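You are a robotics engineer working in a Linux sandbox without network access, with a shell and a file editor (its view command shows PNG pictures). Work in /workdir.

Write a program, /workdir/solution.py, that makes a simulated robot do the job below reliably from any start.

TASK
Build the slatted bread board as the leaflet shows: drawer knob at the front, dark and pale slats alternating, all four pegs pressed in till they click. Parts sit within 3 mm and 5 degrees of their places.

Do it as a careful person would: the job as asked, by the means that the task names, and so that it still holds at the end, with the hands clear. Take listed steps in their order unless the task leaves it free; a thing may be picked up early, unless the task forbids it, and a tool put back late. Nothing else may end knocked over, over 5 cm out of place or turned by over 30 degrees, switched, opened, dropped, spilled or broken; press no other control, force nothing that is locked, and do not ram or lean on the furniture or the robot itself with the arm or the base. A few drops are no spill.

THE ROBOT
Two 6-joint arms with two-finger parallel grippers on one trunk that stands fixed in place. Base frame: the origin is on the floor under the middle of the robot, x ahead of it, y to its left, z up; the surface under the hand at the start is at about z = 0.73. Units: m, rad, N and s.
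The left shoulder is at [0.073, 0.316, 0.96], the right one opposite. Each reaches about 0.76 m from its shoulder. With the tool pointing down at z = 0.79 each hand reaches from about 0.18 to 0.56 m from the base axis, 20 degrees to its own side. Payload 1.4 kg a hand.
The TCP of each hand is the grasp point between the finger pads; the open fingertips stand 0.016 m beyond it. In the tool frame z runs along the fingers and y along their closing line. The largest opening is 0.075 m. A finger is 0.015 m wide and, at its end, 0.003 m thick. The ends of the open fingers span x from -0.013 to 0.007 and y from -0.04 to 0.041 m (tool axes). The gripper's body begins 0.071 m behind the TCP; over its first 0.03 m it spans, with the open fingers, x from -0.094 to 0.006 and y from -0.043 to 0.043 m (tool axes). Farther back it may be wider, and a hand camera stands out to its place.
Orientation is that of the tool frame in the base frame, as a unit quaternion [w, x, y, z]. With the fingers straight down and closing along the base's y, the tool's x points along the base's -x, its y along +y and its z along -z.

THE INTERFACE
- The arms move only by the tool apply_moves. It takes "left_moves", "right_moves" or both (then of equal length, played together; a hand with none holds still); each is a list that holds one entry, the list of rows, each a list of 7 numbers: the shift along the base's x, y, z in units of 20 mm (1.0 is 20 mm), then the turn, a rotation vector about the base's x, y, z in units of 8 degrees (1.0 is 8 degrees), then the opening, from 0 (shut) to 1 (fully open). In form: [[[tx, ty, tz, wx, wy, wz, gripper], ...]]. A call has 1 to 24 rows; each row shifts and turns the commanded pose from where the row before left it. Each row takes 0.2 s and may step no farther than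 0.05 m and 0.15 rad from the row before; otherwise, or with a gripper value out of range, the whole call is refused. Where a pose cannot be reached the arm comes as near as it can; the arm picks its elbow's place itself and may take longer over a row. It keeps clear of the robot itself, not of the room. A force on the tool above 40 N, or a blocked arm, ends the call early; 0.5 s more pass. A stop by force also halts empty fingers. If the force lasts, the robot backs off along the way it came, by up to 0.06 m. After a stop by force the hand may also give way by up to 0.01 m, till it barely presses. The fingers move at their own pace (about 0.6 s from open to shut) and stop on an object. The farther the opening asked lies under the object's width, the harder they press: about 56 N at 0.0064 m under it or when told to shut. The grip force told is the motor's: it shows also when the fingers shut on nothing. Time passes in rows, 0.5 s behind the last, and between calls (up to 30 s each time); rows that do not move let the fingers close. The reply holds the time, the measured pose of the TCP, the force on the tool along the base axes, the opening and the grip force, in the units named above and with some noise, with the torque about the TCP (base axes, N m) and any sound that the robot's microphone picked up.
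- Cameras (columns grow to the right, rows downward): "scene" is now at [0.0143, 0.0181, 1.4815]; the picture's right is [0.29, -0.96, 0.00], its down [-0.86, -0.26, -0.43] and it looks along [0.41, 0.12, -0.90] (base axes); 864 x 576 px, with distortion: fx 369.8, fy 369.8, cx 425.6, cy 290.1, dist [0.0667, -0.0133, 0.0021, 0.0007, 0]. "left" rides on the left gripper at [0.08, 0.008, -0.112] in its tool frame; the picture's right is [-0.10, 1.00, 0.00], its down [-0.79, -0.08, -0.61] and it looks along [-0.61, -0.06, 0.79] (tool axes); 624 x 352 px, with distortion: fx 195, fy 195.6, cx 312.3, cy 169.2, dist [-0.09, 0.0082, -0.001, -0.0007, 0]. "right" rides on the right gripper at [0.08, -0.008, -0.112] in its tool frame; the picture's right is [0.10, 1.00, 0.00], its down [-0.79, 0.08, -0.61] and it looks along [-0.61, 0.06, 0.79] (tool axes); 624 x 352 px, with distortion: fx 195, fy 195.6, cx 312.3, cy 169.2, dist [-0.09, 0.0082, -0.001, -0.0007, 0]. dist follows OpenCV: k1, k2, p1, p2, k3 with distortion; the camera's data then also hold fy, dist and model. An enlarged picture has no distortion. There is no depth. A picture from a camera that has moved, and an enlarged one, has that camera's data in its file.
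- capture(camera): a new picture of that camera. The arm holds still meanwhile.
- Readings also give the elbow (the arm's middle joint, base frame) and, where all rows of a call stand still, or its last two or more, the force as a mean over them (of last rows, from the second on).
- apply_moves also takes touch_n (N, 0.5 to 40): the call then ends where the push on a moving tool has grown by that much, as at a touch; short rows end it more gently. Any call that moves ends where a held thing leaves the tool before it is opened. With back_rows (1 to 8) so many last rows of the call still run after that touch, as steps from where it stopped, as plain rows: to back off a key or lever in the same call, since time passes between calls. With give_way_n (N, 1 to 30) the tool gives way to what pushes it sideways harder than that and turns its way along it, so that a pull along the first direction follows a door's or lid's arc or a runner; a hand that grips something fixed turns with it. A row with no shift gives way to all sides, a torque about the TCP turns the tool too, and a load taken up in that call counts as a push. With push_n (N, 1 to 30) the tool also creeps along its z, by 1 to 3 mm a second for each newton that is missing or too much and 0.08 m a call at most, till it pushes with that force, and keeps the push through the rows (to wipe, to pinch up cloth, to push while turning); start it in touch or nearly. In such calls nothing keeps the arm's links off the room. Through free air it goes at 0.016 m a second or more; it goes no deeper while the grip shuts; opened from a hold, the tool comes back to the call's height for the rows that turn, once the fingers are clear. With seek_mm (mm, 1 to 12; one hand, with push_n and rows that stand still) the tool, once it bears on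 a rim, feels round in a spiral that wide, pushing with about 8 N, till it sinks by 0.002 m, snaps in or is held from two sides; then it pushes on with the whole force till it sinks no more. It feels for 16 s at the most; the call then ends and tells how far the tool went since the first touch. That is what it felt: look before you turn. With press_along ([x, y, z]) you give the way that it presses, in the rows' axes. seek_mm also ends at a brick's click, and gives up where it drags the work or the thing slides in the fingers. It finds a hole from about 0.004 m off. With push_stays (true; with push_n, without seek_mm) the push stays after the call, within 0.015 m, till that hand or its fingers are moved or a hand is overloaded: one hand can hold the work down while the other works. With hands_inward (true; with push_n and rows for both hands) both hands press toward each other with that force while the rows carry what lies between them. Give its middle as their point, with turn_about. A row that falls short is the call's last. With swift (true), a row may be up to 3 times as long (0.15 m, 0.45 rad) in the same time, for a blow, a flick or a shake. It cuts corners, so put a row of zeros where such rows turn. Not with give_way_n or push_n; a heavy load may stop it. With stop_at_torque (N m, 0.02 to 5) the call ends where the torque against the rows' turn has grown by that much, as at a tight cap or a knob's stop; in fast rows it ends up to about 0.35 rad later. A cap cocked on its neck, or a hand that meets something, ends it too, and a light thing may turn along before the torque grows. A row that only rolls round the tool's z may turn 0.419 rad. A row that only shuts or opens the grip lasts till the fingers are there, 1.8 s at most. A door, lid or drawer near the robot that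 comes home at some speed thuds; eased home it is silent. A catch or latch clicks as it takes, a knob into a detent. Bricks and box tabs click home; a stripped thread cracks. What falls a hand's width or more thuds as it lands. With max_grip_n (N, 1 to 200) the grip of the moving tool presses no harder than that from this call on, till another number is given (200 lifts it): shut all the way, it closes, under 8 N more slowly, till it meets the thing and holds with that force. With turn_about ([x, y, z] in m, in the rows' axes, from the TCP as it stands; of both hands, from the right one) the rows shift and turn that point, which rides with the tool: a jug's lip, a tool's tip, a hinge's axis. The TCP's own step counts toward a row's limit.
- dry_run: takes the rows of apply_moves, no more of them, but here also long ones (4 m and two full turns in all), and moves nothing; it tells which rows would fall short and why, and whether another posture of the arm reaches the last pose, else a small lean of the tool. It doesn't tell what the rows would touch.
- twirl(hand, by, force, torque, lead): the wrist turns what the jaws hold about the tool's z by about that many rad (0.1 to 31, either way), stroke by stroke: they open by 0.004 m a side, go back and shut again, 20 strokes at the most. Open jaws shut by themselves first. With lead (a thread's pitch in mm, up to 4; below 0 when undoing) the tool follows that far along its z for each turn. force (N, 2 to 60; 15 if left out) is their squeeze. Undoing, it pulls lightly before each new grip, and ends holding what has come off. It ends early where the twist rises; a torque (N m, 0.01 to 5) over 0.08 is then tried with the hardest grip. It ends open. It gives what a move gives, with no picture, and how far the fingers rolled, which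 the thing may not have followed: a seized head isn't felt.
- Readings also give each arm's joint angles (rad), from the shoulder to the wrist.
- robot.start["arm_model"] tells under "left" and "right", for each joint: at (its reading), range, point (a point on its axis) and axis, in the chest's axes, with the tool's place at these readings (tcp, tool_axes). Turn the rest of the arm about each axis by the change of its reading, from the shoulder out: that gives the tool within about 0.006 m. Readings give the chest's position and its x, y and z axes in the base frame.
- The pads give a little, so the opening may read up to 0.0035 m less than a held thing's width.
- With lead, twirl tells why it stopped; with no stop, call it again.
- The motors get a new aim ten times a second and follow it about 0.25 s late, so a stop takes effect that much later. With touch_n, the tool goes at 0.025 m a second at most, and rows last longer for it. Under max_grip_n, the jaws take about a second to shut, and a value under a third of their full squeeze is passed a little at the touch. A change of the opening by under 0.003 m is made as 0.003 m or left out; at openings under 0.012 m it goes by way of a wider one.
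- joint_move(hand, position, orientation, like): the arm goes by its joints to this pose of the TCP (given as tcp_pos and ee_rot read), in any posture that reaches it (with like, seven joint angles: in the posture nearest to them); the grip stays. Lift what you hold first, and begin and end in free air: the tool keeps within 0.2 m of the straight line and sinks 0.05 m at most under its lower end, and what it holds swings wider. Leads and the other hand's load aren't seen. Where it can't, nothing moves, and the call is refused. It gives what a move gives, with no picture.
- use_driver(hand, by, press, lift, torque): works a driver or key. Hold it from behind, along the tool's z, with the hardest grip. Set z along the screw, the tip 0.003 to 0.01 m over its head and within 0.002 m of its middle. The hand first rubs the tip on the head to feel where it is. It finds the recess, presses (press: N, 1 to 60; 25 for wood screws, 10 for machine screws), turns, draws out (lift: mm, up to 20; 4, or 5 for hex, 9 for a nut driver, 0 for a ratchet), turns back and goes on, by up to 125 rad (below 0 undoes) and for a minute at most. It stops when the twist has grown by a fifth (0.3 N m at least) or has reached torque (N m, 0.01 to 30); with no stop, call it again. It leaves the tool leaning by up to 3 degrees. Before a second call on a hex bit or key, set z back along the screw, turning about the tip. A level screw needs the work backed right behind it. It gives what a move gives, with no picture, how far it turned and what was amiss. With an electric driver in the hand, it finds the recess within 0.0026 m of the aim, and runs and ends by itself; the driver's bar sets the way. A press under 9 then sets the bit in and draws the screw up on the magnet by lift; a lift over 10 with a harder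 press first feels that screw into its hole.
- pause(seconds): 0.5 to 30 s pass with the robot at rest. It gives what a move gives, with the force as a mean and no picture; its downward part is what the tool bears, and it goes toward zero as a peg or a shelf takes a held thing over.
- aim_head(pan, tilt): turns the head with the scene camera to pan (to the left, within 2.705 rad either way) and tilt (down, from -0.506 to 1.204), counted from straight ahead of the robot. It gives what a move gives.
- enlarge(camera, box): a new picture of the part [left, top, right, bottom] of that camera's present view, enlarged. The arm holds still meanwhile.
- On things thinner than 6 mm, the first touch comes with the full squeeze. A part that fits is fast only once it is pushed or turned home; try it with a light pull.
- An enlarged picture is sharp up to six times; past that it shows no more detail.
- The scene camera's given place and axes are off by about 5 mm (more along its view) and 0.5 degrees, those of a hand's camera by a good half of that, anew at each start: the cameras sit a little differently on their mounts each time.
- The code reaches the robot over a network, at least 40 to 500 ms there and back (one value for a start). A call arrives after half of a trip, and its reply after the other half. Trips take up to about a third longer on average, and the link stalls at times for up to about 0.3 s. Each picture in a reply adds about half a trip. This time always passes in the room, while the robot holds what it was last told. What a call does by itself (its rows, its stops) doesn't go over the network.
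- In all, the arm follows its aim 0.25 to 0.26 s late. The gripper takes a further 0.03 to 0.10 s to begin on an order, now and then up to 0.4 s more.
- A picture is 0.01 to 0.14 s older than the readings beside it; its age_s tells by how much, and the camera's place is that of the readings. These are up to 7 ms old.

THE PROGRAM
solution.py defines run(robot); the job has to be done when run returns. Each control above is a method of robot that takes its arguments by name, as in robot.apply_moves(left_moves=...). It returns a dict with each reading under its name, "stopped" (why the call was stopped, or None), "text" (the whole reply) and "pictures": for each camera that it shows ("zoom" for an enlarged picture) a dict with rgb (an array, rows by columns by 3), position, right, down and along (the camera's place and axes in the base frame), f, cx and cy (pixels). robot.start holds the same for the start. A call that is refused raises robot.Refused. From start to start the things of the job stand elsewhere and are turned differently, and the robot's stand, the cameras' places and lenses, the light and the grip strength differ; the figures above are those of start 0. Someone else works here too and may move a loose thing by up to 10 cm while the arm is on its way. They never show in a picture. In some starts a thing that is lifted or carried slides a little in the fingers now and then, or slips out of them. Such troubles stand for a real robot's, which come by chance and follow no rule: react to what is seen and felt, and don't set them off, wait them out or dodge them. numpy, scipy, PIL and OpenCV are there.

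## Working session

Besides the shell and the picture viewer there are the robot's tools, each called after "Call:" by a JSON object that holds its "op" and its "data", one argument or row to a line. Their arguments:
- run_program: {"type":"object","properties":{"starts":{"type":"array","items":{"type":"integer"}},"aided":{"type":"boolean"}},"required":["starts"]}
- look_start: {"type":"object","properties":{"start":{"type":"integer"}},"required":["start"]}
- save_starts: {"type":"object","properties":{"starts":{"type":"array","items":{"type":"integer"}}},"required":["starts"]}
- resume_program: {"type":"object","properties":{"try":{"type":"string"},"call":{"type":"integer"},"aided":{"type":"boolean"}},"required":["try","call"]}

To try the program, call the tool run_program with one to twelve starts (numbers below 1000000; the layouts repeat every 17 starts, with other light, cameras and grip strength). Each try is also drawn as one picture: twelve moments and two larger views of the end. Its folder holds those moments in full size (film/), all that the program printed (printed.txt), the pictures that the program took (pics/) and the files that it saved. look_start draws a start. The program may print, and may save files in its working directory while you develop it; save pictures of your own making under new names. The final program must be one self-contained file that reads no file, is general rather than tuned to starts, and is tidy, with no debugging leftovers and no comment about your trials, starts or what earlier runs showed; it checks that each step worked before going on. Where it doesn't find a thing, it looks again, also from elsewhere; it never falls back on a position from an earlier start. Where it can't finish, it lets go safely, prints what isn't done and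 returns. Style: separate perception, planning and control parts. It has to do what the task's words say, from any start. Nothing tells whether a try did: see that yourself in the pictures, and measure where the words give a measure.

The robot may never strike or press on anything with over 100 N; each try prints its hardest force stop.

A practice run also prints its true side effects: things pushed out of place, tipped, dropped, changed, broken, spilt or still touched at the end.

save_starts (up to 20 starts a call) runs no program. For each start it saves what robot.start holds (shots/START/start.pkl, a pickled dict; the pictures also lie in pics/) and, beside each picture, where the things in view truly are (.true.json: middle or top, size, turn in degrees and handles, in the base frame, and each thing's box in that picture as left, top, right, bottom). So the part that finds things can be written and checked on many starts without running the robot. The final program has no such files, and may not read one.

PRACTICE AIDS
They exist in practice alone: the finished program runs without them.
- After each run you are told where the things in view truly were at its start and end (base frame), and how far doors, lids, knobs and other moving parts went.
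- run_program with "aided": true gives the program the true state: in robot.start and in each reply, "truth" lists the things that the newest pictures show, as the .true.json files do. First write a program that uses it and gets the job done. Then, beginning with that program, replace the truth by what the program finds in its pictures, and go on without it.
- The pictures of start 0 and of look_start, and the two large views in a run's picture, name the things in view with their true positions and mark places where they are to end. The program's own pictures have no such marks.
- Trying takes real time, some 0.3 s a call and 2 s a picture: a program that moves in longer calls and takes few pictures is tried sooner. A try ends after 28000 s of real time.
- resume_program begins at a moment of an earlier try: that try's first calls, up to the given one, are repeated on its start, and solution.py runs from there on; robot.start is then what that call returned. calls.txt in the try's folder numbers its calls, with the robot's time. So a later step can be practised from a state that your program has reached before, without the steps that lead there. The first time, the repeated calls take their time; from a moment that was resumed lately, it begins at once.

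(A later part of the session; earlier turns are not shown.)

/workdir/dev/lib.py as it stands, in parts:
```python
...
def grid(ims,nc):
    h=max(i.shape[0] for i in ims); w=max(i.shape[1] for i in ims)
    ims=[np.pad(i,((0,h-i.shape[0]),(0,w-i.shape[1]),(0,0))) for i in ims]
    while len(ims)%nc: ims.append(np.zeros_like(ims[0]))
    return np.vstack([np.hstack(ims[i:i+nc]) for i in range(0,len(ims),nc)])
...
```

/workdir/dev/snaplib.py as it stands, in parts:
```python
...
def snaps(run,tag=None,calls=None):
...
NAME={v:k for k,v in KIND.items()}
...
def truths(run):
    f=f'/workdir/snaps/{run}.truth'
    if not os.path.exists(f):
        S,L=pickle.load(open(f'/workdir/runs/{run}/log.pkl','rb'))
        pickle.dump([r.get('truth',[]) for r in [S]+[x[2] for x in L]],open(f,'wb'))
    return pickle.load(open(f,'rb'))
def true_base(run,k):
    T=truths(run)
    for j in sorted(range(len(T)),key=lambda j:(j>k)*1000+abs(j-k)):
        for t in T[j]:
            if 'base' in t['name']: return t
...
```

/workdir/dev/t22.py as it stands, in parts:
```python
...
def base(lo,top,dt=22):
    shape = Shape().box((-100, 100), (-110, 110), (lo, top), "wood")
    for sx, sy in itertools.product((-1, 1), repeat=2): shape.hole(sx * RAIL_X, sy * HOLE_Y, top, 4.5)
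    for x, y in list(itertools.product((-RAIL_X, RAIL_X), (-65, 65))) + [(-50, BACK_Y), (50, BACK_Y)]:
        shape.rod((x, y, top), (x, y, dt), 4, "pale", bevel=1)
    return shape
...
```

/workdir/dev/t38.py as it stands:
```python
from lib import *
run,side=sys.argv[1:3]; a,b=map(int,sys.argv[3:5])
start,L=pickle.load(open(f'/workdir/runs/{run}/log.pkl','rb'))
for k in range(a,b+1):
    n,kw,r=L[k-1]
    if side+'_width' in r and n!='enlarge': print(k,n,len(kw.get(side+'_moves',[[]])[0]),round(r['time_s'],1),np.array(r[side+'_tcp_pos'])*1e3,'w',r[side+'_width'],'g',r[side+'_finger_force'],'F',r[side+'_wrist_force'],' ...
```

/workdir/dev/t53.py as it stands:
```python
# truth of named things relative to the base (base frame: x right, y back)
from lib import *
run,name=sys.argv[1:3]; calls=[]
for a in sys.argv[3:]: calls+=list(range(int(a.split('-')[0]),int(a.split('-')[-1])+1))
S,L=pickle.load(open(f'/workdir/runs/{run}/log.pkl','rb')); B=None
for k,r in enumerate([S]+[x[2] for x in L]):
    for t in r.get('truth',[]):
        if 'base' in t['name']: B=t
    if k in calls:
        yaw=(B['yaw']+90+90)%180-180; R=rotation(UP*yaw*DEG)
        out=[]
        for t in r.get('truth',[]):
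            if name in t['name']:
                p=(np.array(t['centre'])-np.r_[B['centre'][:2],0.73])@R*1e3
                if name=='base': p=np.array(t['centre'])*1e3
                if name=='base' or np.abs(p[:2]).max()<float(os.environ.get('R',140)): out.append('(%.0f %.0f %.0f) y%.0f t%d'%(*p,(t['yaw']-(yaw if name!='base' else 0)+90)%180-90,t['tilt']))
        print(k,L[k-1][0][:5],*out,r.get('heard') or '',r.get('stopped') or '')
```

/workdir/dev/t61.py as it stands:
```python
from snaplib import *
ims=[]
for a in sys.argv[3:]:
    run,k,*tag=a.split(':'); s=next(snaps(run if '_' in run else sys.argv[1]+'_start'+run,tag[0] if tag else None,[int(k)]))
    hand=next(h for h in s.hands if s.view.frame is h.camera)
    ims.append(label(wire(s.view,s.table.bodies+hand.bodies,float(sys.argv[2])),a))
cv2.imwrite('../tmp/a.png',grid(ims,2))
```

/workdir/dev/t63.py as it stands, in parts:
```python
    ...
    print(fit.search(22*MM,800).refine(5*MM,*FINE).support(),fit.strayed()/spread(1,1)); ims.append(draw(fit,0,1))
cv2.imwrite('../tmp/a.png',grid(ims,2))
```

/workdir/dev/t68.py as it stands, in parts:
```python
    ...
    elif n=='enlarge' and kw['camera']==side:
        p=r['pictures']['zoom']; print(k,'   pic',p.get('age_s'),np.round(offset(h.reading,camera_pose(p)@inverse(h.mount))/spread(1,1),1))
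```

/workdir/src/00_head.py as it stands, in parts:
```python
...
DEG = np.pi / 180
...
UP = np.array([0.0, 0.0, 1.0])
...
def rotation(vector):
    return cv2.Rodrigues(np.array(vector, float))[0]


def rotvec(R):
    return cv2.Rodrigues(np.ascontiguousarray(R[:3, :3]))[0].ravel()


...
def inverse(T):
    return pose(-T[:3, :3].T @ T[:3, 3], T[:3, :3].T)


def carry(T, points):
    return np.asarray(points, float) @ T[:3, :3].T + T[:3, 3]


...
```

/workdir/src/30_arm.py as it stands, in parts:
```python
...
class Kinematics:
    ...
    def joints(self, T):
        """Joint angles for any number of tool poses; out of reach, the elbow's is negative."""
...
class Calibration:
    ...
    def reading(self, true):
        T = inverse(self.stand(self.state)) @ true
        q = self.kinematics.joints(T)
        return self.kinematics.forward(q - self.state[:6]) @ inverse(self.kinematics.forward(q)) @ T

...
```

```bash
cd /workdir && for r in runs/011_start* runs/012_start*; do grep -H "look?" $r/notes.txt | sed -e 's/runs\///' -e 's/_start/:/' -e 's/.notes.txt//' -e 's/  */ /g' | head -12; done | head -90
```

```text
011:18:476 667 look? 0.16 338 [ 5.9 11.3 3.4 -0.5 0.6 -0.3]
011:18:480 671 look? 0.17 354 [-5.4 -2. -2.2 -0.1 0.1 -0.1]
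011:22:174 235 look? 0.35 414 [-3.3 2.6 1.6 -0.4 0. 0.1]
011:22:174 235 look? 0.35 423 [-4.1 2.1 1. -0.9 0.6 0.4]
011:22:213 285 look? 0.55 238 [ 1.7 -0. -0. -0. -0.3 0. ]
011:22:213 285 look? 0.55 238 [ 1.7 -0.1 -0. -0.1 -0.4 0.1]
011:22:227 303 look? 0.52 120 [ 3.2 1.1 2.7 -0.3 -0.5 0.3]
011:22:449 567 look? 0.18 751 [-5.6 5.9 1.3 0.4 -0.3 0.1]
011:22:457 580 look? 0.28 618 [ 2.4 -5.1 5.7 -0.6 -0.1 -0.1]
011:22:461 584 look? 0.36 614 [ 4. -1.3 4.4 0.6 0.6 0.4]
011:33:201 272 look? 0.54 751 [ 0.9 -0.9 -0.3 0.1 -0.1 0. ]
011:33:201 272 look? 0.54 751 [ 0.9 -0.9 -0.3 0.1 -0.1 0. ]
011:33:209 290 look? 0.29 543 [ 1.7 0.3 -0.2 0.1 -0. -0.1]
011:33:209 290 look? 0.28 539 [ 2.3 -0. -0.4 0.1 -0. -0.2]
011:33:217 307 look? 0.29 532 [-1.6 0.7 0.2 0.2 0.2 0. ]
011:33:217 307 look? 0.34 538 [-1.9 -4.9 0.7 -0.1 0.2 -0.5]
012:35:158 219 look? 0.54 263 [ 0.8 0.9 0.5 -0. 0.1 0.1]
012:37:580 728 look? 0.53 322 [ 0.4 -1.1 -0.8 -0.1 0.2 0. ]
012:37:580 728 look? 0.53 319 [ 0.1 -1.3 -1.1 -0.2 0.4 0. ]
012:37:589 736 look? 0.46 315 [-0. -0.4 -0.7 -0.2 0.3 -0.3]
012:37:589 736 look? 0.49 318 [-1. -0.3 -1.4 -0.3 1. -0.1]
012:37:598 745 look? 0.41 310 [ 0. 0.7 -0. 0.3 0.6 -0. ]
012:37:598 745 look? 0.46 312 [-0.8 2.1 0.5 1. 1. 0.1]
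012:39:567 843 look? 0.19 645 [-1.6 9.8 -4.4 -0.2 0.1 -0.4]
012:39:567 843 look? 0.42 641 [ 3. 8.4 -21.8 -1.6 -4.1 -0.1]
012:39:575 856 look? 0.14 733 [-1.9 10. 0.5 0.8 0.6 -0.3]
012:39:579 861 look? 0.25 759 [ -0.8 -10.4 1.9 -0.8 -0.1 -0. ]
012:39:579 861 look? 0.50 801 [-5.5 -9.6 14.6 0.1 2.2 -0.4]
012:39:584 869 look? 0.48 802 [-1.4 -0.8 1.4 0.2 1.1 0.1]
012:39:584 869 look? 0.48 805 [-1.5 -0.8 1.5 0.2 1.1 0.1]
012:39:586 871 look? 0.48 849 [-1.4 -1.1 1.4 0.1 1.1 0.2]
012:39:586 871 look? 0.50 850 [-1.5 -1. 1.8 0.1 1.1 0.2]
012:39:654 974 look? 0.43 511 [-6.3 2.6 4.7 -0.4 0.3 -0.9]
012:39:654 974 look? 0.44 520 [-7.2 3.9 5.9 -0. 0.7 -1.2]
012:39:666 991 look? 0.27 673 [ 1.6 -3.3 -0.6 -0.5 0.5 -0.2]
012:41:27 45 look? 0.47 302 [ 0.3 0.6 0.3 -0.3 0.1 0. ]
012:41:27 45 look? 0.47 300 [ 0.2 0.5 0.3 -0.4 0.2 0. ]
012:41:34 60 look? 0.41 484 [ 0.6 -0.6 1.1 -0.2 -0.9 0.1]
012:41:34 60 look? 0.42 491 [ 3.5 -0.1 4.5 1.1 -2.5 -0.3]
012:43:532 724 look? 0.35 358 [ 0.8 -0.5 -2.7 0.2 0.5 0.2]
012:43:532 724 look? 0.42 356 [-0. -0.1 -4.1 0.4 1.3 0.4]
012:43:539 731 look? 0.47 272 [ 0.6 0. -0.3 -0.3 -0.1 -0. ]
012:43:539 731 look? 0.47 271 [ 0.6 -0.1 -0.8 -0.4 0. -0.1]
012:43:595 807 look? 0.39 290 [ 0.1 -0.1 0.6 0.1 -0.1 0.1]
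012:43:595 807 look? 0.45 298 [ 1.7 0.6 -13.3 -1. 1.4 -0.4]
012:43:606 820 look? 0.38 290 [-0.1 -0.2 -0.8 0. 0.2 -0.1]
012:43:606 820 look? 0.43 290 [-0.5 0.5 -1.4 0.3 0.6 0.1]
012:43:613 827 look? 0.34 239 [ 0.6 1. -2.2 -0.1 0.1 -0. ]
012:43:613 827 look? 0.44 244 [ 2.7 0.7 -8.8 -1.2 0.5 -0.4]
012:43:620 833 look? 0.40 218 [-0.4 0.2 -0.5 0.1 -0.2 -0.1]
012:43:620 833 look? 0.42 220 [-0.2 0.6 -0.3 0.3 -0.3 -0.1]
```

```bash
cd /workdir/dev && ls ../snaps | grep 012 | tr '\n' ' '; cat > t69.py <<'E'
from snaplib import *
out={}
for run in sys.argv[1:]:
    last=None
    for s in snaps(run,'find_part find_load'):
        if s.k==last: continue
        last=s.k
        h=next((h for h in s.hands if s.view.frame is h.camera),None)
        if h is None: continue
        K=h.model.kinematics
        out.setdefault((run,h.side),[]).append((s.k,h.reading.copy(),h.frame.T.copy(),h.model.state.copy(),h.load.kind if h.load else '',K.joints(h.reading)))
pickle.dump(out,open('../tmp/looks.pkl','wb'))
E
python t69.py 012_start35 012_start36 012_start37 012_start38 012_start39 012_start41 012_start43 012_start44 012_start47 011_start18 011_start22
cat > t70.py <<'E'
from lib import *
out=pickle.load(open('../tmp/looks.pkl','rb')); ims=[]
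for key,rows in out.items():
    if len(rows)<20: continue
    im=np.full((260,400,3),255,np.uint8)
    for g in range(-8,9,2): cv2.line(im,(0,130-g*15),(400,130-g*15),(220,220,220) if g else (150,150,150))
    for g in range(120,241,30): cv2.line(im,(int((g-110)*3),0),(int((g-110)*3),260),(220,220,220) if g!=180 else (150,150,150))
    for k,R,T,state,load,q in rows:
        side=rotation(UP*q[0])[:,1]; e=rotvec(T@inverse(R))@side/DEG
        cv2.circle(im,(int((q[1:4].sum()/DEG-110)*3),int(130-e*15)),2,(0,0,220) if load in('rail','drawer') else (200,0,0),-1)
    cv2.putText(im,str(key),(5,15),0,0.45,(0,0,0)); ims.append(im)
cv2.imwrite('../tmp/a.png',grid(ims,4))
E
python t70.py
```

```text
012_start34.pkl 012_start35.pkl 012_start36.pkl 012_start37.pkl 012_start38.pkl 012_start39.pkl 012_start41.pkl 012_start43.pkl 012_start44.pkl 012_start45.pkl 012_start47.pkl bash:  8314 Killed                     python t69.py 012_start35 012_start36 012_start37 012_start38 012_start39 012_start41 012_start43 012_start44 012_start47 011_start18 011_start22
Traceback (most recent call last):
  File "/workdir/dev/t70.py", line 2, in <module>
    out=pickle.load(open('../tmp/looks.pkl','rb')); ims=[]
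                    ~~~~^^^^^^^^^^^^^^^^^^^^^^^^^
FileNotFoundError: [Errno 2] No such file or directory: '../tmp/looks.pkl'
```

View /workdir/tmp/a.png

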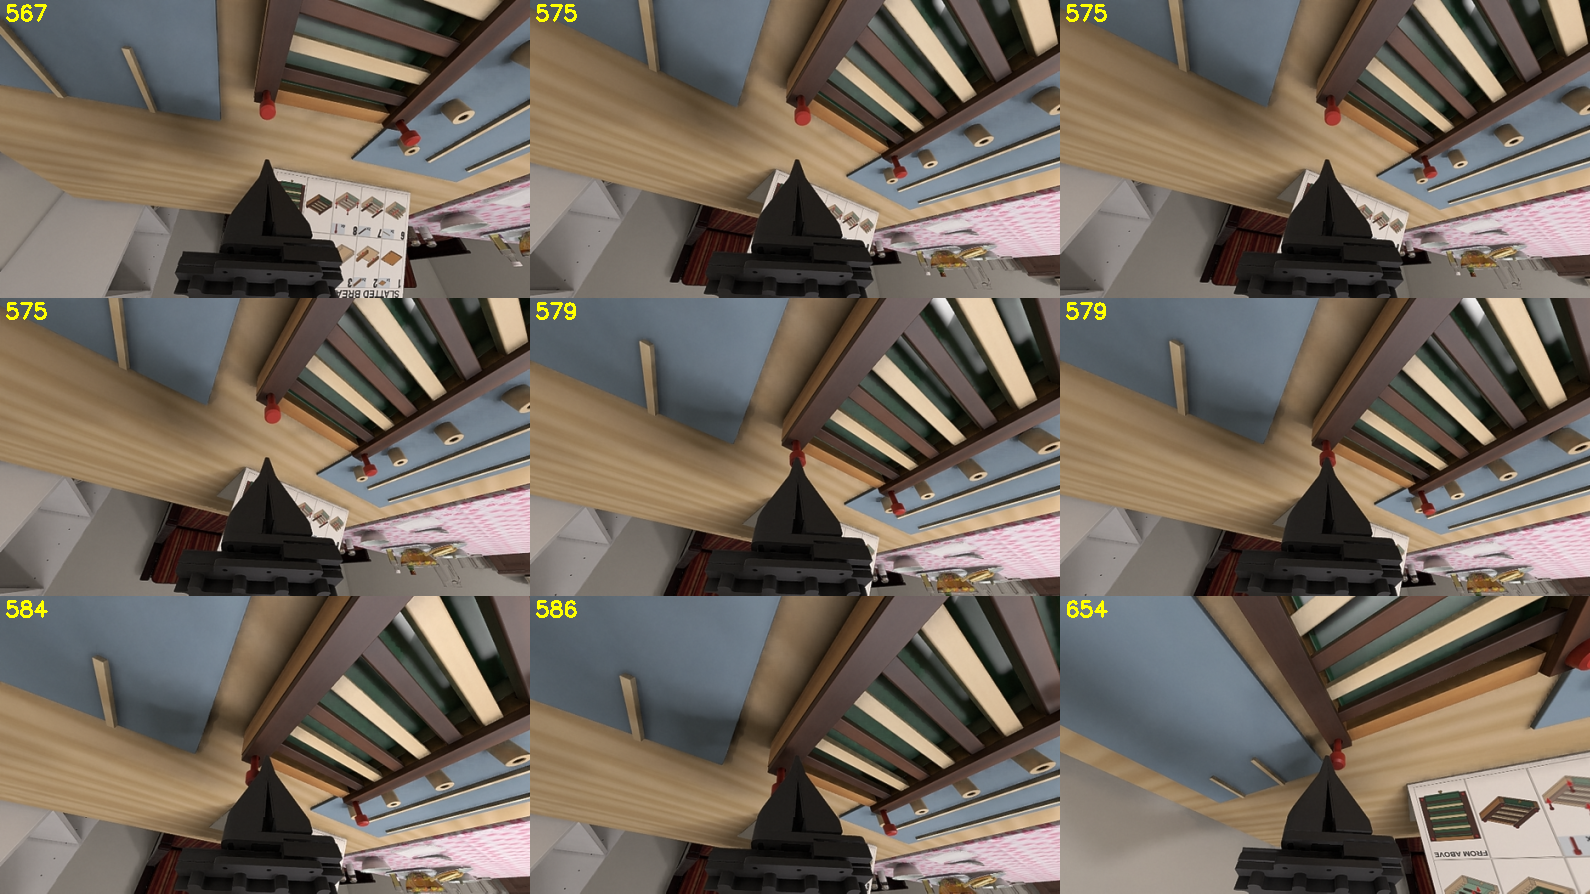

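```bash
cd /workdir/dev && sed -i "s#^out={}#out=pickle.load(open('../tmp/looks.pkl','rb')) if os.path.exists('../tmp/looks.pkl') else {}#" t69.py && for r in 012_start35 012_start36 012_start37 012_start38 012_start39 012_start41 012_start43 012_start44 012_start47 011_start18 011_start22; do python t69.py $r; done; python t70.py; free -m | head -2; ls ../snaps | grep -c 012
```

```text
               total        used        free      shared  buff/cache   available
Mem:            3984         512        2934          13         761        3472
12
```

View /workdir/tmp/a.png

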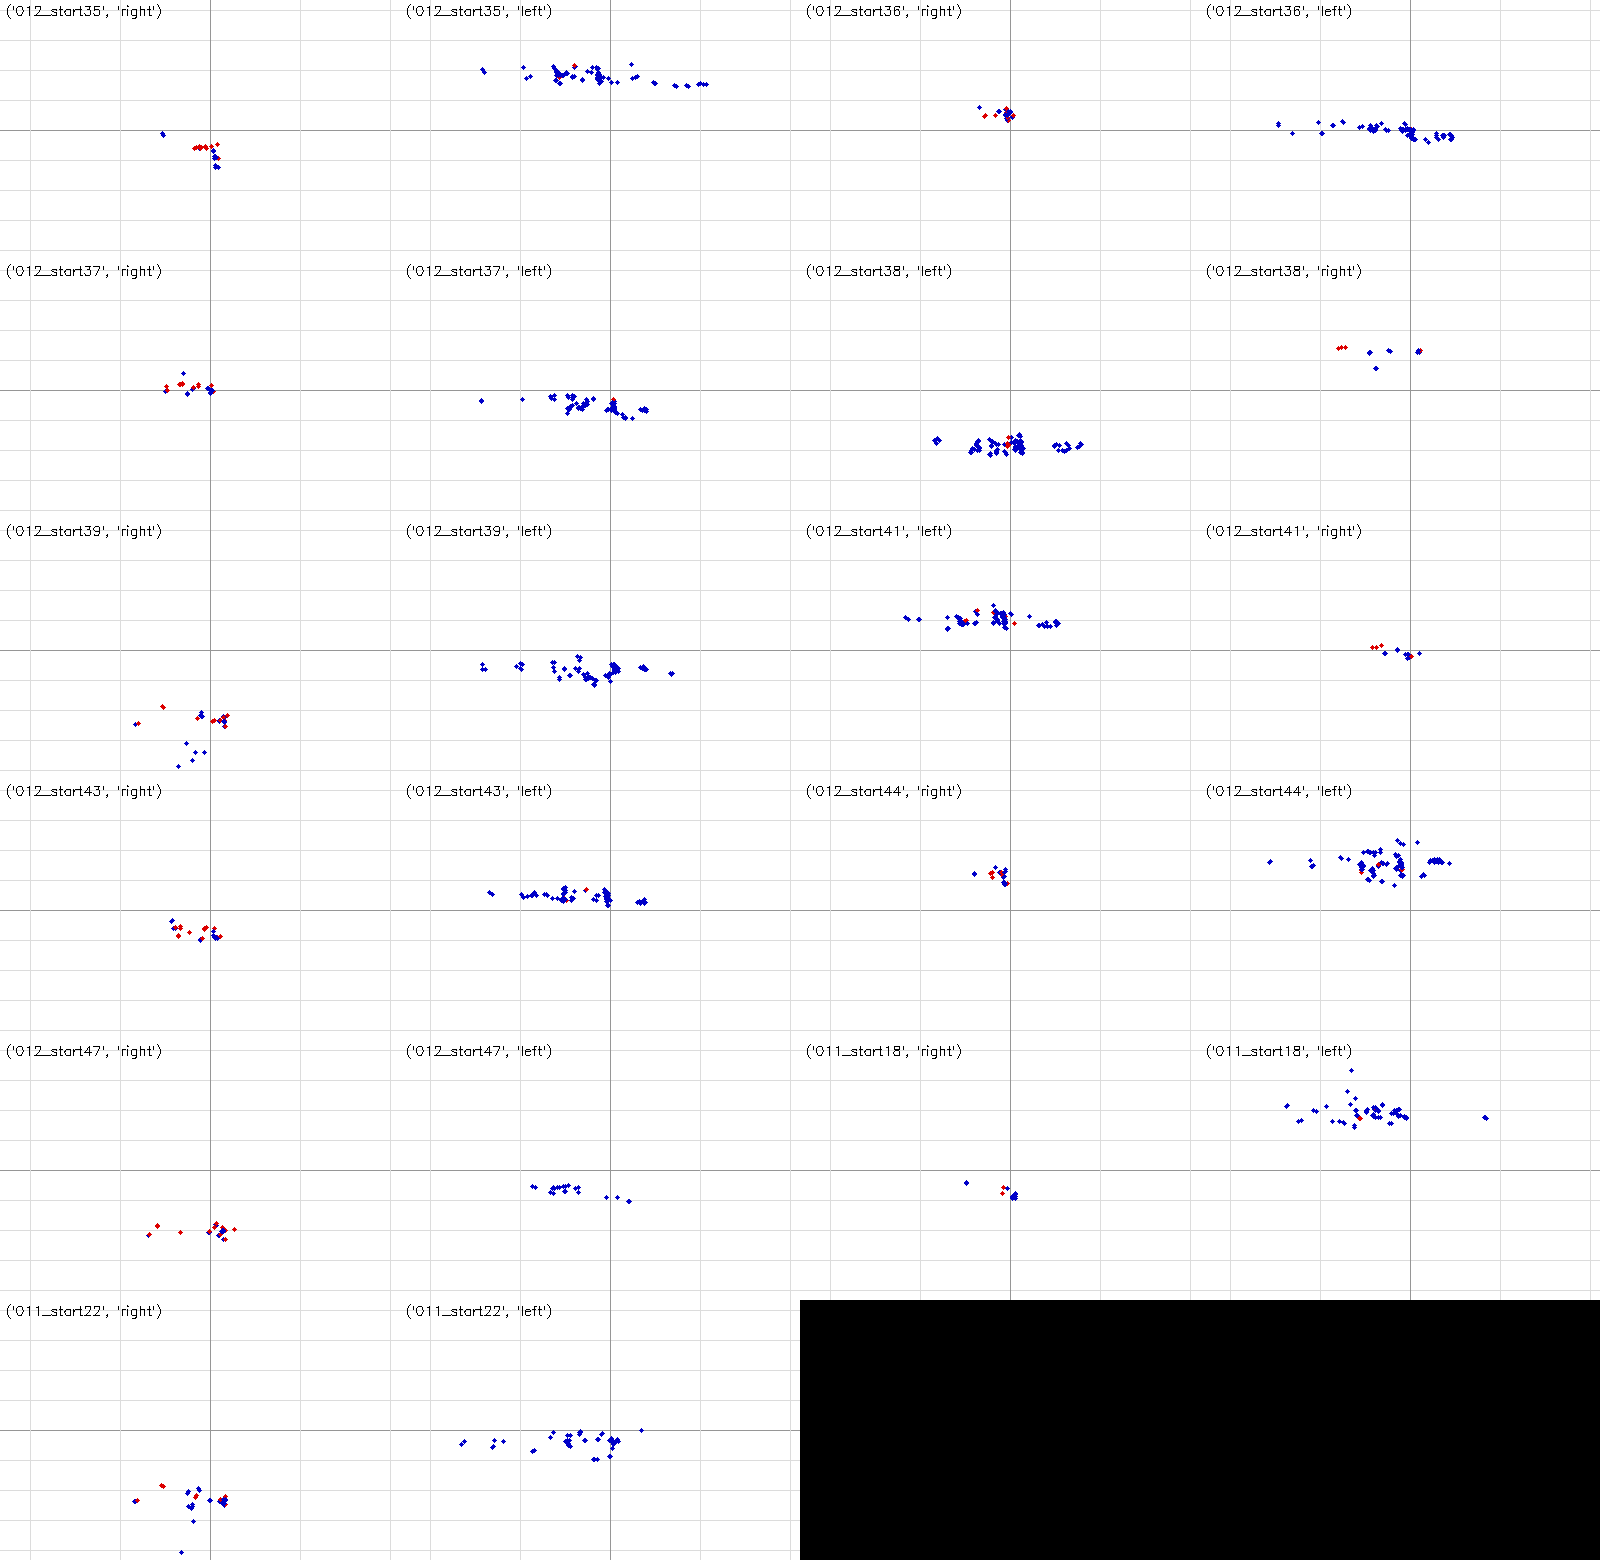

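```bash
cd /workdir/dev && python - <<'E'
from lib import *
S,L=pickle.load(open('/workdir/runs/012_start39/log.pkl','rb'))
for k in (566,567,568,574,575,576):
    n,kw,r=L[k-1]
    print(k,n,r.get('time_s'),[x for x in r if x not in('truth',)][:6],r['text'][:250].replace('\n',' | '))
    if k in(566,574): print(np.round(np.array(kw['right_moves'][0])[-7:],2))
    if n=='enlarge': print({a:b for a,b in r['pictures']['zoom'].items() if a!='rgb'})
E
```

```text
566 apply_moves 843.1 ['stopped', 'text', 'time_s', 'left_tcp_pos', 'left_ee_rot', 'left_wrist_force'] time_s: 843.1 | left_tcp_pos: [0.302, 0.4163, 1.162] | left_ee_rot: [0.441, -0.199, 0.869, 0.101] | left_wrist_force: [-0.4, -0.2, -0.9] | left_torque: [-0.04, 0.0, 0.01] | left_width: 0.0226 | left_finger_force: 0.1 | left_joint angles: [-0.449, -0.492, 0.0, 1.68
[[ 0.82  1.06 -1.37 -0.05  0.49  0.09  0.  ]
 [ 0.83  1.07 -1.36 -0.06  0.5   0.1   0.  ]
 [ 0.84  1.08 -1.35 -0.06  0.52  0.1   0.  ]
 [ 0.86  1.09 -1.34 -0.07  0.53  0.1   0.  ]
 [ 0.88  1.1  -1.32 -0.08  0.54  0.1   0.  ]
 [ 0.45  0.56 -0.65 -0.04  0.27  0.05  0.  ]
 [-0.    0.   -0.    0.    0.    0.    0.  ]]
567 enlarge None ['stopped', 'text', '0.96 times; it has an f, cx and cy of its own', 'pictures'] 0.96 times; it has an f, cx and cy of its own
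{'position': array([ 0.41, -0.09,  0.96]), 'right': array([-0.25,  0.97, -0.04]), 'down': array([0.64, 0.2 , 0.74]), 'along': array([ 0.72,  0.16, -0.67]), 'f': 186.5, 'cx': 310.3, 'cy': 210.4, 'age_s': 0.024}
568 apply_moves 844.8 ['stopped', 'text', 'time_s', 'left_tcp_pos', 'left_ee_rot', 'left_wrist_force'] time_s: 844.8 | left_tcp_pos: [0.3021, 0.4163, 1.162] | left_ee_rot: [0.441, -0.199, 0.869, 0.101] | left_wrist_force: [-0.1, 0.0, 0.0] | left_torque: [-0.01, -0.03, 0.01] | left_width: 0.0226 | left_finger_force: 0.1 | left_joint angles: [-0.449, -0.492, 0.0, 1.6
574 apply_moves 856.5 ['stopped', 'text', 'time_s', 'left_tcp_pos', 'left_ee_rot', 'left_wrist_force'] time_s: 856.5 | left_tcp_pos: [0.302, 0.4162, 1.1619] | left_ee_rot: [0.441, -0.199, 0.869, 0.101] | left_wrist_force: [-0.1, -0.7, 0.5] | left_torque: [0.0, 0.0, -0.03] | left_width: 0.0226 | left_finger_force: 0.0 | left_joint angles: [-0.447, -0.492, 0.0, 1.682
[[ 0.78  1.06 -1.38 -0.12  0.49  0.33  0.  ]
 [ 0.81  1.04 -1.39 -0.14  0.5   0.34  0.  ]
 [ 0.84  1.02 -1.38 -0.17  0.51  0.36  0.  ]
 [ 0.89  0.99 -1.38 -0.2   0.51  0.37  0.  ]
 [ 0.94  0.96 -1.37 -0.23  0.52  0.38  0.  ]
 [ 0.5   0.47 -0.68 -0.13  0.26  0.2   0.  ]
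 [ 0.   -0.   -0.    0.    0.    0.    0.  ]]
575 enlarge None ['stopped', 'text', '0.96 times; it has an f, cx and cy of its own', 'pictures'] 0.96 times; it has an f, cx and cy of its own
{'position': array([ 0.43, -0.12,  0.96]), 'right': array([-0.57,  0.82, -0.01]), 'down': array([0.55, 0.38, 0.75]), 'along': array([ 0.62,  0.42, -0.67]), 'f': 186.5, 'cx': 310.3, 'cy': 210.4, 'age_s': 0.045}
576 apply_moves 859.4 ['stopped', 'text', 'time_s', 'left_tcp_pos', 'left_ee_rot', 'left_wrist_force'] time_s: 859.4 | left_tcp_pos: [0.302, 0.4162, 1.1619] | left_ee_rot: [0.441, -0.199, 0.869, 0.101] | left_wrist_force: [0.0, -0.2, 1.2] | left_torque: [0.04, -0.01, -0.02] | left_width: 0.0226 | left_finger_force: 0.1 | left_joint angles: [-0.449, -0.492, 0.0, 1.6
```

```bash
cd /workdir/dev && awk '$1<=45' ../runs/012_start41/notes.txt | cut -c1-130 | sed 's/  */ /g' | grep -vE "felt|aimed|second"; python t61.py 012 1.2 41:27 41:30 38:239:find_part 35:733 2>&1 | tail -3
```

```text
11 9 MOVE right rail left 6.40 0 True w 24.00 p 5.00
19 33 seen rail 0.95 0.95 [-0.2 -0. 0. 0. -0. -0.2]
21 35 seen rail 0.96 0.97 [ 0.3 -0.5 0. 0. -0. -0.1]
23 39 shut 23.80 [-0.5 0.6 -0.2 -0.1 -0. -0.1]
25 41 held 0.95 [100] [-0.1 -0.3 -0.2 0.1 -0. 0.1]
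27 45 look? 0.47 302 [ 0.3 0.6 0.3 -0.3 0.1 0. ]
27 45 look? 0.47 300 [ 0.2 0.5 0.3 -0.4 0.2 0. ]
27 45 held 0.79 [101] [-0. -0.1 0. 0. 0.1 -0. ]
31 53 MOVE right rail left 0.62 0 False w 24.00 p 5.00
34 60 look? 0.41 484 [ 0.6 -0.6 1.1 -0.2 -0.9 0.1]
34 60 look? 0.42 491 [ 3.5 -0.1 4.5 1.1 -2.5 -0.3]
34 60 SETBACK the left camera doesn't show what it should
41 69 board 0.82 [ 1.9 -87.3 0. 0. 0. 12.3]
41 69 gone rail [ 0.6 431. ] 0 [486.3 119.2 761. ]
41 69 found rail [484.2 119.9 764.5] -14.89 [-0.4 2.8 57.2]
41 69 MOVE right rail left 0.16 0 False w 24.00 p 0.00
43 104 seen rail 0.78 0.78 [-1.3 -0.1 -0.1 0.1 2.2 -0. ]
45 107 seen rail 0.75 0.75 [-0. 0.1 -0. -0. 0. 0. ]
    run,k,*tag=a.split(':'); s=next(snaps(run if '_' in run else sys.argv[1]+'_start'+run,tag[0] if tag else None,[int(k)]))
                               ~~~~^^^^^^^^^^^^^^^^^^^^^^^^^^^^^^^^^^^^^^^^^^^^^^^^^^^^^^^^^^^^^^^^^^^^^^^^^^^^^^^^^^^^^^^^^
StopIteration
```

```bash
cd /workdir/dev && show(){ awk -v a=$2 -v b=$3 '$1>=a && $1<=b' ../runs/012_start$1/notes.txt | cut -c1-130 | sed 's/  */ /g' | grep -vE "second|seen base"; }; show 35 325 352; python t53.py 012_start35 pale 335-352 | cut -c1-120; python t53.py 012_start35 dark 338-351 | awk '{print $1,$(NF-4),$(NF-3),$(NF-2),$(NF-1),$NF}' | head -20
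```

```text
325 454 board 0.82 [-0.2 0.7 0. 0. 0. -0.1]
325 454 check drawer 0.71 [0. 0.1 0.4]
325 454 check dark 0.98 [-0.1 -0. -0. ]
325 454 check dark 0.99 [-0.3 0. -0. ]
325 454 check dark 0.99 [-0.3 0. -0. ]
325 454 check dark 0.96 [-0.5 0. -0. ]
325 454 MOVE pale slat 6 left 0.04 0 False w 12.00 p 0.00
327 458 seen pale 0.48 0.48 [-0. -0.1 0. -0. -0. 0.1]
329 460 seen pale 0.90 0.90 [-0.1 -0.1 0. -0. -0. -0. ]
331 462 shut 10.80 [ 0.3 0.5 0.2 0.1 -0. -0.2]
333 464 held 0.77 [22] [ 0. -0.2 0.2 0. 0.1 0.2]
337 472 held 0.99 [22 71] [-0.3 -0.2 -0.5 0.1 -0.3 0.1]
340 475 held 1.00 [28 68] [0.1 0.2 0.8 0.1 0.1 0. ]
343 478 aimed [-0.3 0.2 -0.4 -0.9 0.1 -0.7]
345 485 felt [ 0.7 -0.7 3.2 2.2 -0.8 4. ]
346 485 gate 2.30 [ 1.1 -2.4 3.9 1.6 -2.4 4.3 1.5 -2.4 4.2]
350 489 held 0.50 [ 22 155] [ 3.8 -0.2 -1. 0.5 -3.5 0.3]
350 489 slid? 0.90 [ 17 139] [ 0.6 0.4 8.6 3.6 -3.8 0.4]
351 492 SETBACK something holds the left hand back
335 apply (2 53 75) y0 t15  
336 enlar (2 53 74) y0 t15  
337 enlar (1 53 74) y0 t15  
338 apply (3 54 65) y0 t16  
339 enlar (3 54 65) y0 t16  
340 enlar (3 53 65) y0 t16  
341 apply (3 53 61) y-1 t16  
342 apply (3 52 60) y-1 t15  
343 apply (3 52 60) y-1 t15  
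344 apply (3 53 49) y0 t4  
345 apply (3 53 49) y0 t4  
346 enlar (3 53 49) y0 t4  
347 apply (2 52 65) y0 t4  
348 apply (4 55 65) y0 t16  
349 enlar (6 57 67) y0 t15  
350 enlar (8 62 72) y0 t15  
351 apply (14 81 57) y2 t8  
352 apply (12 73 65) y1 t9  
338 (-0 -78 42) y-1 t0
339 (-0 -78 42) y-1 t0
340 (-0 -78 42) y-1 t0
341 (-0 -78 42) y-1 t0
342 (-0 -78 42) y-1 t0
343 (-0 -78 42) y-1 t0
344 (-0 -78 42) y-1 t0
345 (-0 -78 42) y-1 t0
346 (-0 -78 42) y-1 t0
347 (-0 -78 42) y-1 t0
348 (-0 -78 42) y-1 t0
349 (-0 -78 42) y-1 t0
350 (-0 -78 42) y-1 t0
351 (-0 -78 42) y-1 t0
```

```bash
cd /workdir/dev && for s in 35 36 37 38 39 41 43 44 45 47 50; do awk -v s=$s '/MOVE/{name=$4" "$5; if($4=="dark"||$4=="pale")name=name $6; m=$0; sub(/.*MOVE /,"",m); if(cur)print s,cur,res; cur=m; res=""} $3=="gate"{ h=$4; gsub(/[][]/," "); z=($7>$10?$7:$10); if(NF>10&&$13>z)z=$13; res=res (z<h?" ok":" NO(" z ")")} /SETBACK/{res=res " SB"} END{print s,cur,res}' ../runs/012_start$s/notes.txt | grep -E "NO|SB" | grep -v peg | cut -c1-130; done
```

```text
35 left rail left 2.56 0 False w 24.00 p 15.00  ok SB SB
35 drawer right 0.37 0 False w 8.80 p 0.00  ok NO(4.7) ok ok
35 dark slat 1 left 0.04 0 False w 12.00 p 0.00  NO(11.) ok
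35 pale slat 6 left 0.04 0 False w 12.00 p 0.00  NO(4.3) SB
35 pale slat 4 left 0.04 0 False w 12.00 p 0.00  NO(6.5) ok
36 back rail left 2.86 0 False w 16.00 p 20.00  NO(28.4) ok ok
36 dark slat 3 left 0.04 0 False w 12.00 p 0.00  NO(5.) ok
36 pale slat 4 left 0.04 0 False w 12.00 p 0.00  NO(5.2) SB
37 right rail right 0.71 0 False w 24.00 p 10.00  NO(2.8) NO(9.2) ok
37 back rail left 5.76 -8 False w 16.00 p 20.00  ok NO(8.) ok
37 drawer right 0.31 0 False w 8.80 p 0.00  ok ok SB
37 dark slat 7 left 0.87 0 False w 12.00 p 10.00  NO(3.5) ok
38 drawer right 4.05 0 False w 8.80 p 20.00  ok ok SB
38 dark slat 7 left 0.04 0 False w 12.00 p 0.00  NO(7.) SB
38 dark slat 5 left 0.04 0 False w 12.00 p 0.00  SB SB
38 dark slat 1 left 1.63 0 False w 12.00 p 15.00  ok SB
38 pale slat 6 left 0.04 0 False w 12.00 p 0.00  NO(3.7) ok
38 pale slat 2 left 3.84 -8 False w 12.00 p 10.00  ok SB SB SB
38 left keeper left 0.02 0 False w 24.00 p 0.00  ok SB SB
39 back rail left 5.82 -8 False w 16.00 p 20.00  ok NO(6.1) ok
39 dark slat 1 left 0.04 0 False w 12.00 p 0.00  ok SB
39 pale slat 2 left 0.81 0 False w 12.00 p 0.00  NO(2.3) ok
41 right rail left 0.62 0 False w 24.00 p 5.00  SB
41 back rail left 4.84 -8 False w 16.00 p 10.00  NO(28.1) ok NO(3.7) ok
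41 dark slat 5 left 0.04 0 False w 12.00 p 0.00  NO(6.) NO(5.9) ok
41 dark slat 3 left 0.04 0 False w 12.00 p 0.00  NO(6.) ok
43 back rail left 1.68 0 False w 16.00 p 15.00  SB
43 drawer right 0.86 0 False w 8.80 p 0.00  NO(27.4) ok SB
44 left rail left 2.46 0 False w 24.00 p 15.00  ok SB
44 back rail left 4.21 -8 False w 16.00 p 15.00  ok ok SB
44 dark slat 5 left 0.04 0 False w 12.00 p 0.00  NO(5.6) SB SB SB
44 dark slat 5 left 0.36 0 False w 12.00 p 0.00  NO(5.4) NO(11.9) NO(4.6) NO(5.5) SB
47 back rail left 11.24 -22 False w 16.00 p 20.00  NO(27.5) ok
47 drawer right 0.67 0 False w 8.80 p 5.00  ok ok SB SB
47 dark slat 5 left 0.80 0 False w 12.00 p 10.00  NO(6.3) NO(6.) NO(5.5) NO(5.4) SB SB SB SB
50 dark slat 3 left 0.04 0 False w 12.00 p 0.00  NO(5.) ok
```

```bash
cd /workdir/dev && cat > t71.py <<'E'
# slat gates: truth before/after the lead, along = toward the first end
from snaplib import *
for run in sys.argv[1:]:
    T=truths(run); notes=open(f'/workdir/runs/{run}/notes.txt').read().split('\n')
    for s in snaps(run,'is_below'):
        hand,goal=s.args[0],s.args[1]; part=hand.load
        if part.kind not in('dark','pale'): continue
        seat=inverse(s.table.base.T)@goal; end=np.sign(carry(inverse(s.table.base.T),hand.camera.T[:3,3])[0]-carry(inverse(s.table.base.T),hand.frame.T[:3,3])[0])
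        ka=max(int(l.split()[0]) for l in notes if ' aimed ' in l and int(l.split()[0])<=s.k)
        out=[]
        for k in (ka,s.k):
            B=true_base(run,k); yaw=(B['yaw']+180)%180-180; R=rotation(UP*yaw*DEG)
            c=[((np.array(t['centre'])-np.r_[B['centre'][:2],0.73])@R*1e3,t) for t in T[k] if t['name']==NAME[part.kind]]
            p,t=min(c,key=lambda x:abs(x[0][1]-seat[1,3]*1e3)+abs(x[0][0]))
            out.append((p[0]*end,p[1]-seat[1,3]*1e3,p[2]-42,(t['yaw']-yaw+90)%180-90,t['tilt']))
        bad=out[1][2]>2
        if bad or os.environ.get('ALL'): print(run[-2:],s.k,hand.side[0],'%+d'%end,'y%d'%(seat[1,3]*1e3),'|',*['%.0f %.0f %.0f y%.1f t%d |'%o for o in out],'q',np.round(hand.model.kinematics.joints(hand.reading)[[0,2,3,4,5]],1),'BAD' if bad else '')
E
for s in 35 36 37 38 39 41 44 47 50; do python t71.py 012_start$s; done; ALL=1 python t71.py 012_start43 012_start45
```

```text
35 308 l -1 y-78 | -2 1 18 y-1.0 t16 | 1 3 12 y0.0 t1 | q [-0.8  1.6  0.9  0.   0.8] BAD
35 345 l -1 y52 | -3 -0 18 y-1.0 t15 | -3 1 7 y0.0 t4 | q [-0.5  1.   1.1  0.   1. ] BAD
35 405 l -1 y0 | -1 -0 16 y0.0 t16 | -1 2 7 y0.0 t4 | q [-0.6  1.3  1.   0.1  0.9] BAD
36 261 l -1 y-26 | -2 -0 18 y-1.0 t16 | 1 1 6 y0.0 t4 | q [-0.8  1.2  1.1  0.   0.8] BAD
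36 340 l -1 y0 | -2 -0 19 y0.0 t16 | 1 1 6 y0.0 t4 | q [-0.7  1.   1.2  0.   0.8] BAD
37 230 l -1 y78 | -2 -2 20 y-1.0 t17 | -1 -1 7 y-1.0 t4 | q [-0.6  0.9  1.1  0.1  1. ] BAD
38 195 l +1 y78 | -2 3 19 y0.0 t17 | 1 2 6 y1.0 t4 | q [-0.2  1.2  1.2 -0.  -1.8] BAD
38 403 l +1 y52 | -4 -0 19 y0.0 t19 | -1 -0 2 y0.0 t4 | q [-0.2  1.3  1.2  0.  -1.8] BAD
39 357 l -1 y-52 | -0 -2 17 y0.0 t17 | 2 -1 2 y0.0 t2 | q [-0.8  1.3  1.1  0.1  0.7] BAD
41 209 l -1 y77 | -4 -1 20 y0.0 t16 | -1 0 2 y0.0 t0 | q [-0.5  1.1  1.1 -0.   1.1] BAD
41 231 l -1 y26 | -2 1 19 y0.0 t16 | 0 1 6 y1.0 t4 | q [-0.5  1.4  1.   0.   1. ] BAD
41 244 l -1 y25 | -4 1 18 y-1.0 t16 | 0 1 6 y0.0 t4 | q [-0.5  1.4  1.  -0.   1. ] BAD
41 281 l -1 y-26 | -2 1 18 y0.0 t16 | 1 2 6 y1.0 t4 | q [-0.6  1.6  0.9  0.   1. ] BAD
44 263 l -1 y25 | -0 2 18 y1.0 t17 | 1 2 6 y1.0 t4 | q [-0.7  1.   1.1 -0.   0.9] BAD
44 343 l -1 y25 | -1 1 17 y0.0 t16 | 1 2 6 y1.0 t4 | q [-0.7  1.1  1.1  0.   0.9] BAD
44 355 l -1 y25 | -1 -0 19 y0.0 t17 | 2 -2 12 y0.0 t1 | q [-0.7  1.   1.2 -0.   0.9] BAD
44 368 l -1 y25 | -1 2 17 y0.0 t15 | 1 1 7 y0.0 t4 | q [-0.7  1.1  1.2 -0.   0.9] BAD
44 381 l -1 y25 | -8 5 15 y2.0 t16 | -1 -3 7 y-1.0 t4 | q [-0.7  0.9  1.3 -0.1  0.9] BAD
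44 416 l -1 y25 | -0 -0 18 y0.0 t17 | 2 0 2 y0.0 t1 | q [-0.6  1.2  0.9  0.1  0.9] BAD
44 438 l -1 y-25 | 0 0 19 y0.0 t16 | 1 0 2 y0.0 t1 | q [-0.8  1.3  1.   0.   0.8] BAD
47 252 l -1 y78 | 0 -2 20 y0.0 t16 | 1 0 2 y0.0 t1 | q [-0.6  0.9  1.1  0.3  0.9] BAD
47 275 l -1 y26 | -2 1 18 y0.0 t16 | -2 2 7 y1.0 t4 | q [-0.7  0.9  1.1  0.2  0.8] BAD
47 286 l -1 y25 | -0 0 17 y0.0 t17 | -1 2 7 y0.0 t4 | q [-0.7  0.9  1.2  0.1  0.8] BAD
47 299 l -1 y26 | -3 1 18 y0.0 t17 | -3 -0 6 y0.0 t4 | q [-0.7  0.8  1.3  0.1  0.8] BAD
47 312 l -1 y26 | -2 -2 15 y0.0 t17 | -2 -1 6 y0.0 t4 | q [-0.7  0.7  1.3  0.1  0.7] BAD
50 215 l -1 y-26 | -2 -1 19 y0.0 t17 | 1 -1 6 y0.0 t4 | q [-0.6  1.6  0.9  0.   1. ] BAD
43 252 l -1 y77 | -1 -2 18 y0.0 t16 | -1 0 1 y0.0 t1 | q [-0.5  0.9  1.2  0.   1. ] 
43 276 l -1 y25 | -2 -1 17 y0.0 t16 | -1 -1 0 y0.0 t0 | q [-0.6  1.2  1.1  0.   0.9] 
43 301 l -1 y-25 | -2 -1 19 y0.0 t16 | -1 -1 1 y0.0 t1 | q [-0.7  1.5  1.   0.   0.9] 
43 322 l -1 y-77 | -2 -0 19 y0.0 t16 | 1 -0 0 y0.0 t1 | q [-0.7  1.7  0.8  0.1  0.8] 
43 347 l -1 y51 | -3 -1 19 y0.0 t16 | -1 0 1 y0.0 t1 | q [-0.6  1.1  1.1  0.   1. ] 
43 370 l -1 y0 | -2 -2 17 y0.0 t17 | 1 -0 2 y0.0 t1 | q [-0.6  1.3  1.   0.1  0.9] BAD
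43 391 l -1 y-51 | -2 -0 18 y0.0 t17 | 1 -0 1 y0.0 t1 | q [-0.7  1.6  0.9  0.1  0.8] 
45 201 l -1 y78 | -2 -2 18 y-1.0 t16 | 0 0 1 y-1.0 t0 | q [-0.6  0.7  1.2  0.3  1. ] 
45 223 l -1 y26 | -3 -1 20 y-1.0 t16 | 1 -0 1 y-1.0 t1 | q [-0.7  0.9  1.2  0.2  0.9] 
45 243 l -1 y-26 | 1 -0 18 y-1.0 t16 | -0 1 1 y-1.0 t1 | q [-0.8  1.   1.3  0.   0.8] 
45 265 l -1 y-78 | -0 -1 17 y-1.0 t15 | -0 -0 1 y0.0 t1 | q [-0.9  1.2  1.2  0.   0.7] 
45 289 l -1 y52 | -0 -1 17 y0.0 t16 | -0 0 0 y0.0 t1 | q [-0.6  0.8  1.2  0.2  1. ] 
45 309 l -1 y0 | -0 -1 19 y0.0 t16 | 1 -0 0 y0.0 t1 | q [-0.7  0.9  1.2  0.1  0.9] 
45 331 l -1 y-52 | -2 0 16 y0.0 t16 | 0 -0 2 y0.0 t1 | q [-0.9  1.1  1.2  0.   0.7] BAD
```

```bash
cd /workdir/dev && python t53.py 012_start35 base 346-353; python t38.py 012_start35 left 344 353 | cut -c1-150;  show(){ awk -v a=$2 -v b=$3 '$1>=a && $1<=b' ../runs/012_start$1/notes.txt | cut -c1-130 | sed 's/  */ /g' | grep -vE "second|seen base"; }; show 44 256 305;  python t38.py 012_start44 left 262 280 | cut -c1-150; python t53.py 012_start44 dark 262-282 | cut -c1-100
```

```text
346 enlar (415 74 741) y-89 t0  
347 apply (415 74 741) y-89 t0  
348 apply (415 74 741) y-89 t0  
349 enlar (415 74 741) y-89 t0  
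350 enlar (415 74 741) y-89 t0  
351 apply (415 74 741) y-89 t0  
352 apply (415 74 741) y-89 t0  
353 apply (415 74 741) y-89 t0  
344 apply_moves 24 484.0 [465.9  93.5 787.4] w 0.0108 g 56.4 F [-4.1, 1.5, 4.4] T [-0.4, -0.07, 0.05]  
345 apply_moves 2 485.0 [466.5  93.1 786.3] w 0.0108 g 56.1 F [0.9, -1.3, 9.7] T [-0.44, 0.02, 0.04]  
347 apply_moves 5 487.2 [465.5  94.8 804.7] w 0.0108 g 56.2 F [0.4, -0.1, -1.3] T [-0.04, 0.02, 0.02]  
348 apply_moves 6 489.1 [477.2  90.  807.4] w 0.0108 g 55.8 F [-5.4, 1.8, -0.6] T [-0.1, -0.2, -0.01]  
351 apply_moves 3 491.6 [496.2  80.5 796.1] w 0.011 g 56.0 F [-10.6, 3.9, 2.8] T [-0.14, -0.86, 0.2]  
352 apply_moves 3 492.8 [487.3  85.5 803.3] w 0.011 g 56.2 F [1.0, -0.6, 1.0] T [0.02, 0.0, -0.03]  
353 apply_moves 4 494.3 [493.4  83.4 835.3] w 0.011 g 56.0 F [-5.2, 2.1, -0.6] T [-0.06, -0.17, 0.0]  
258 349 held 0.73 [36 16] [ 0.1 -0. 0.4 0. -0.5 -0.1]
261 352 aimed [-0. -0.4 0.4 -0. -0.3 0.2]
263 359 felt [ 0.8 0.2 4.2 -0.1 0.2 3.6]
264 359 gate 2.30 [ 0.3 0.5 5.6 -0.2 0.5 5.4 0.2 0.5 5.6]
268 363 held 0.79 [ 26 147] [ 0.3 0.2 0.3 0.4 -3.4 0.4]
272 366 held 0.81 [ 25 132] [-0.2 -0. 0.5 0.4 -0.8 -0.3]
273 368 SETBACK something holds the left hand back
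275 371 REACH
277 376 held 1.00 [18] [-0.1 -0.1 0.1 0. 0.1 0.3]
278 377 SETBACK something holds the left hand back
282 382 held 1.00 [18] [-0.1 -0. 0. 0. 0. 0.1]
292 392 board 0.85 [-0.7 0.2 0. 0. 0. -0.4]
292 392 check drawer 0.87 [-0.7 -0.1 0.4]
292 392 check dark 0.99 [-0.3 0. 0. ]
292 392 SLIDE drawer [ 0.2 1.8 -0. -0. 0. 0.2]
294 399 seen drawer 0.98 0.98 [ 0.2 0.3 0. 0. -0. -0.1]
296 400 seen drawer 0.82 0.83 [-0.3 0. -0. -0. -0. -0.1]
298 404 shut 8.60 [-0.1 -0.1 -0.2 0.1 -0.2 -0.3]
299 404 slid [ 0.8 1. 0.5 0.4 -0.1 -0.2] [ 0.1 0.1 -3. ] [ 0.1 -0.1 -0.2]
300 405 slid [ 0.2 0.9 0.1 0.3 0.2 -0.1] [-0.8 0.5 -3. ] [ 0.2 0.3 -0.1]
305 413 board 0.81 [-0.2 -0.2 -0. -0. 0. 0. ]
305 413 check drawer 0.76 [0.3 0.9 0.3]
305 413 SETBACK a part isn't in its place
262 apply_moves 24 357.9 [422.8  35.4 788. ] w 0.011 g 49.4 F [-2.4, 1.2, 3.1] T [-0.31, -0.03, 0.01]  
263 apply_moves 2 359.0 [423.6  35.4 786.4] w 0.011 g 49.6 F [-3.2, 2.4, 10.9] T [-0.43, -0.01, -0.07]  
265 apply_moves 4 360.9 [422.7  35.6 801.7] w 0.011 g 50.0 F [-0.1, 0.8, -0.8] T [-0.01, -0.01, 0.0]  
266 apply_moves 6 362.8 [425.8  36.8 810.4] w 0.011 g 49.8 F [-3.3, 2.5, 0.5] T [0.03, 0.01, -0.03]  
269 apply_moves 3 365.1 [426.4  34.6 799.5] w 0.011 g 50.0 F [-0.7, 0.5, -0.5] T [-0.04, -0.02, 0.01]  
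270 apply_moves 1 366.0 [429.3  31.2 798.1] w 0.011 g 50.6 F [-3.2, 3.1, -0.1] T [-0.06, -0.13, 0.03]  
273 apply_moves 1 368.2 [439.1  22.5 793.7] w 0.011 g 50.0 F [3.7, -2.3, 2.6] T [-0.11, -0.36, 0.0]  
274 apply_moves 2 369.2 [444.5  19.5 793.5] w 0.011 g 50.7 F [-5.6, 4.5, 0.9] T [-0.22, -0.39, 0.07]  
275 apply_moves 4 370.6 [449.1  15.4 806.4] w 0.011 g 49.9 F [3.5, -2.4, -3.1] T [-0.21, -0.34, 0.0]  REACH
276 apply_moves 20 375.8 [361.1 261.5 781.7] w 0.011 g 50.0 F [0.9, 0.8, -0.1] T [-0.01, 0.04, -0.02]  
278 apply_moves 2 377.4 [363.1 257.2 778.1] w 0.011 g 49.2 F [1.6, 0.8, -0.3] T [-0.01, 0.01, -0.01]  
279 apply_moves 2 378.4 [352.5 264.8 781.4] w 0.011 g 50.1 F [2.3, 0.5, -1.5] T [0.01, -0.01, -0.01]  
280 apply_moves 4 379.9 [352.5 264.8 815.9] w 0.011 g 49.7 F [0.8, 0.2, -1.3] T [0.02, 0.02, 0.03]  
262 apply (-2 79 42) y0 t0 (-1 28 49) y1 t4  
263 apply (-2 79 42) y0 t0 (-1 28 48) y1 t4  
264 enlar (-2 79 42) y0 t0 (-1 28 48) y1 t4  
265 apply (-2 79 42) y0 t0 (-2 27 61) y1 t4  
266 apply (-2 79 42) y0 t0 (-0 29 74) y2 t16  
267 enlar (-2 79 42) y0 t0 (-0 29 74) y2 t16  
268 enlar (-2 79 42) y0 t0 (-0 29 74) y2 t16  
269 apply (-2 79 42) y0 t0 (-0 30 62) y1 t16  
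270 apply (-2 79 42) y0 t0 (3 33 61) y1 t15  
271 enlar (-2 79 42) y0 t0 (3 33 61) y1 t15  
272 enlar (-2 79 42) y0 t0 (3 33 61) y1 t15  
273 apply (-1 79 42) y0 t0 (10 44 55) y1 t11  
274 apply (-1 79 42) y0 t0 (14 48 55) y2 t10  
275 apply (-1 79 42) y0 t0 (19 52 66) y0 t9  
276 apply (-1 79 42) y0 t0  
277 enlar (-1 79 42) y0 t0  
278 apply (-1 79 42) y0 t0  
279 apply (-1 79 42) y0 t0  
280 apply (-1 79 42) y0 t0  
281 apply (-1 79 42) y0 t0  
282 enlar (-1 79 42) y0 t0  
```

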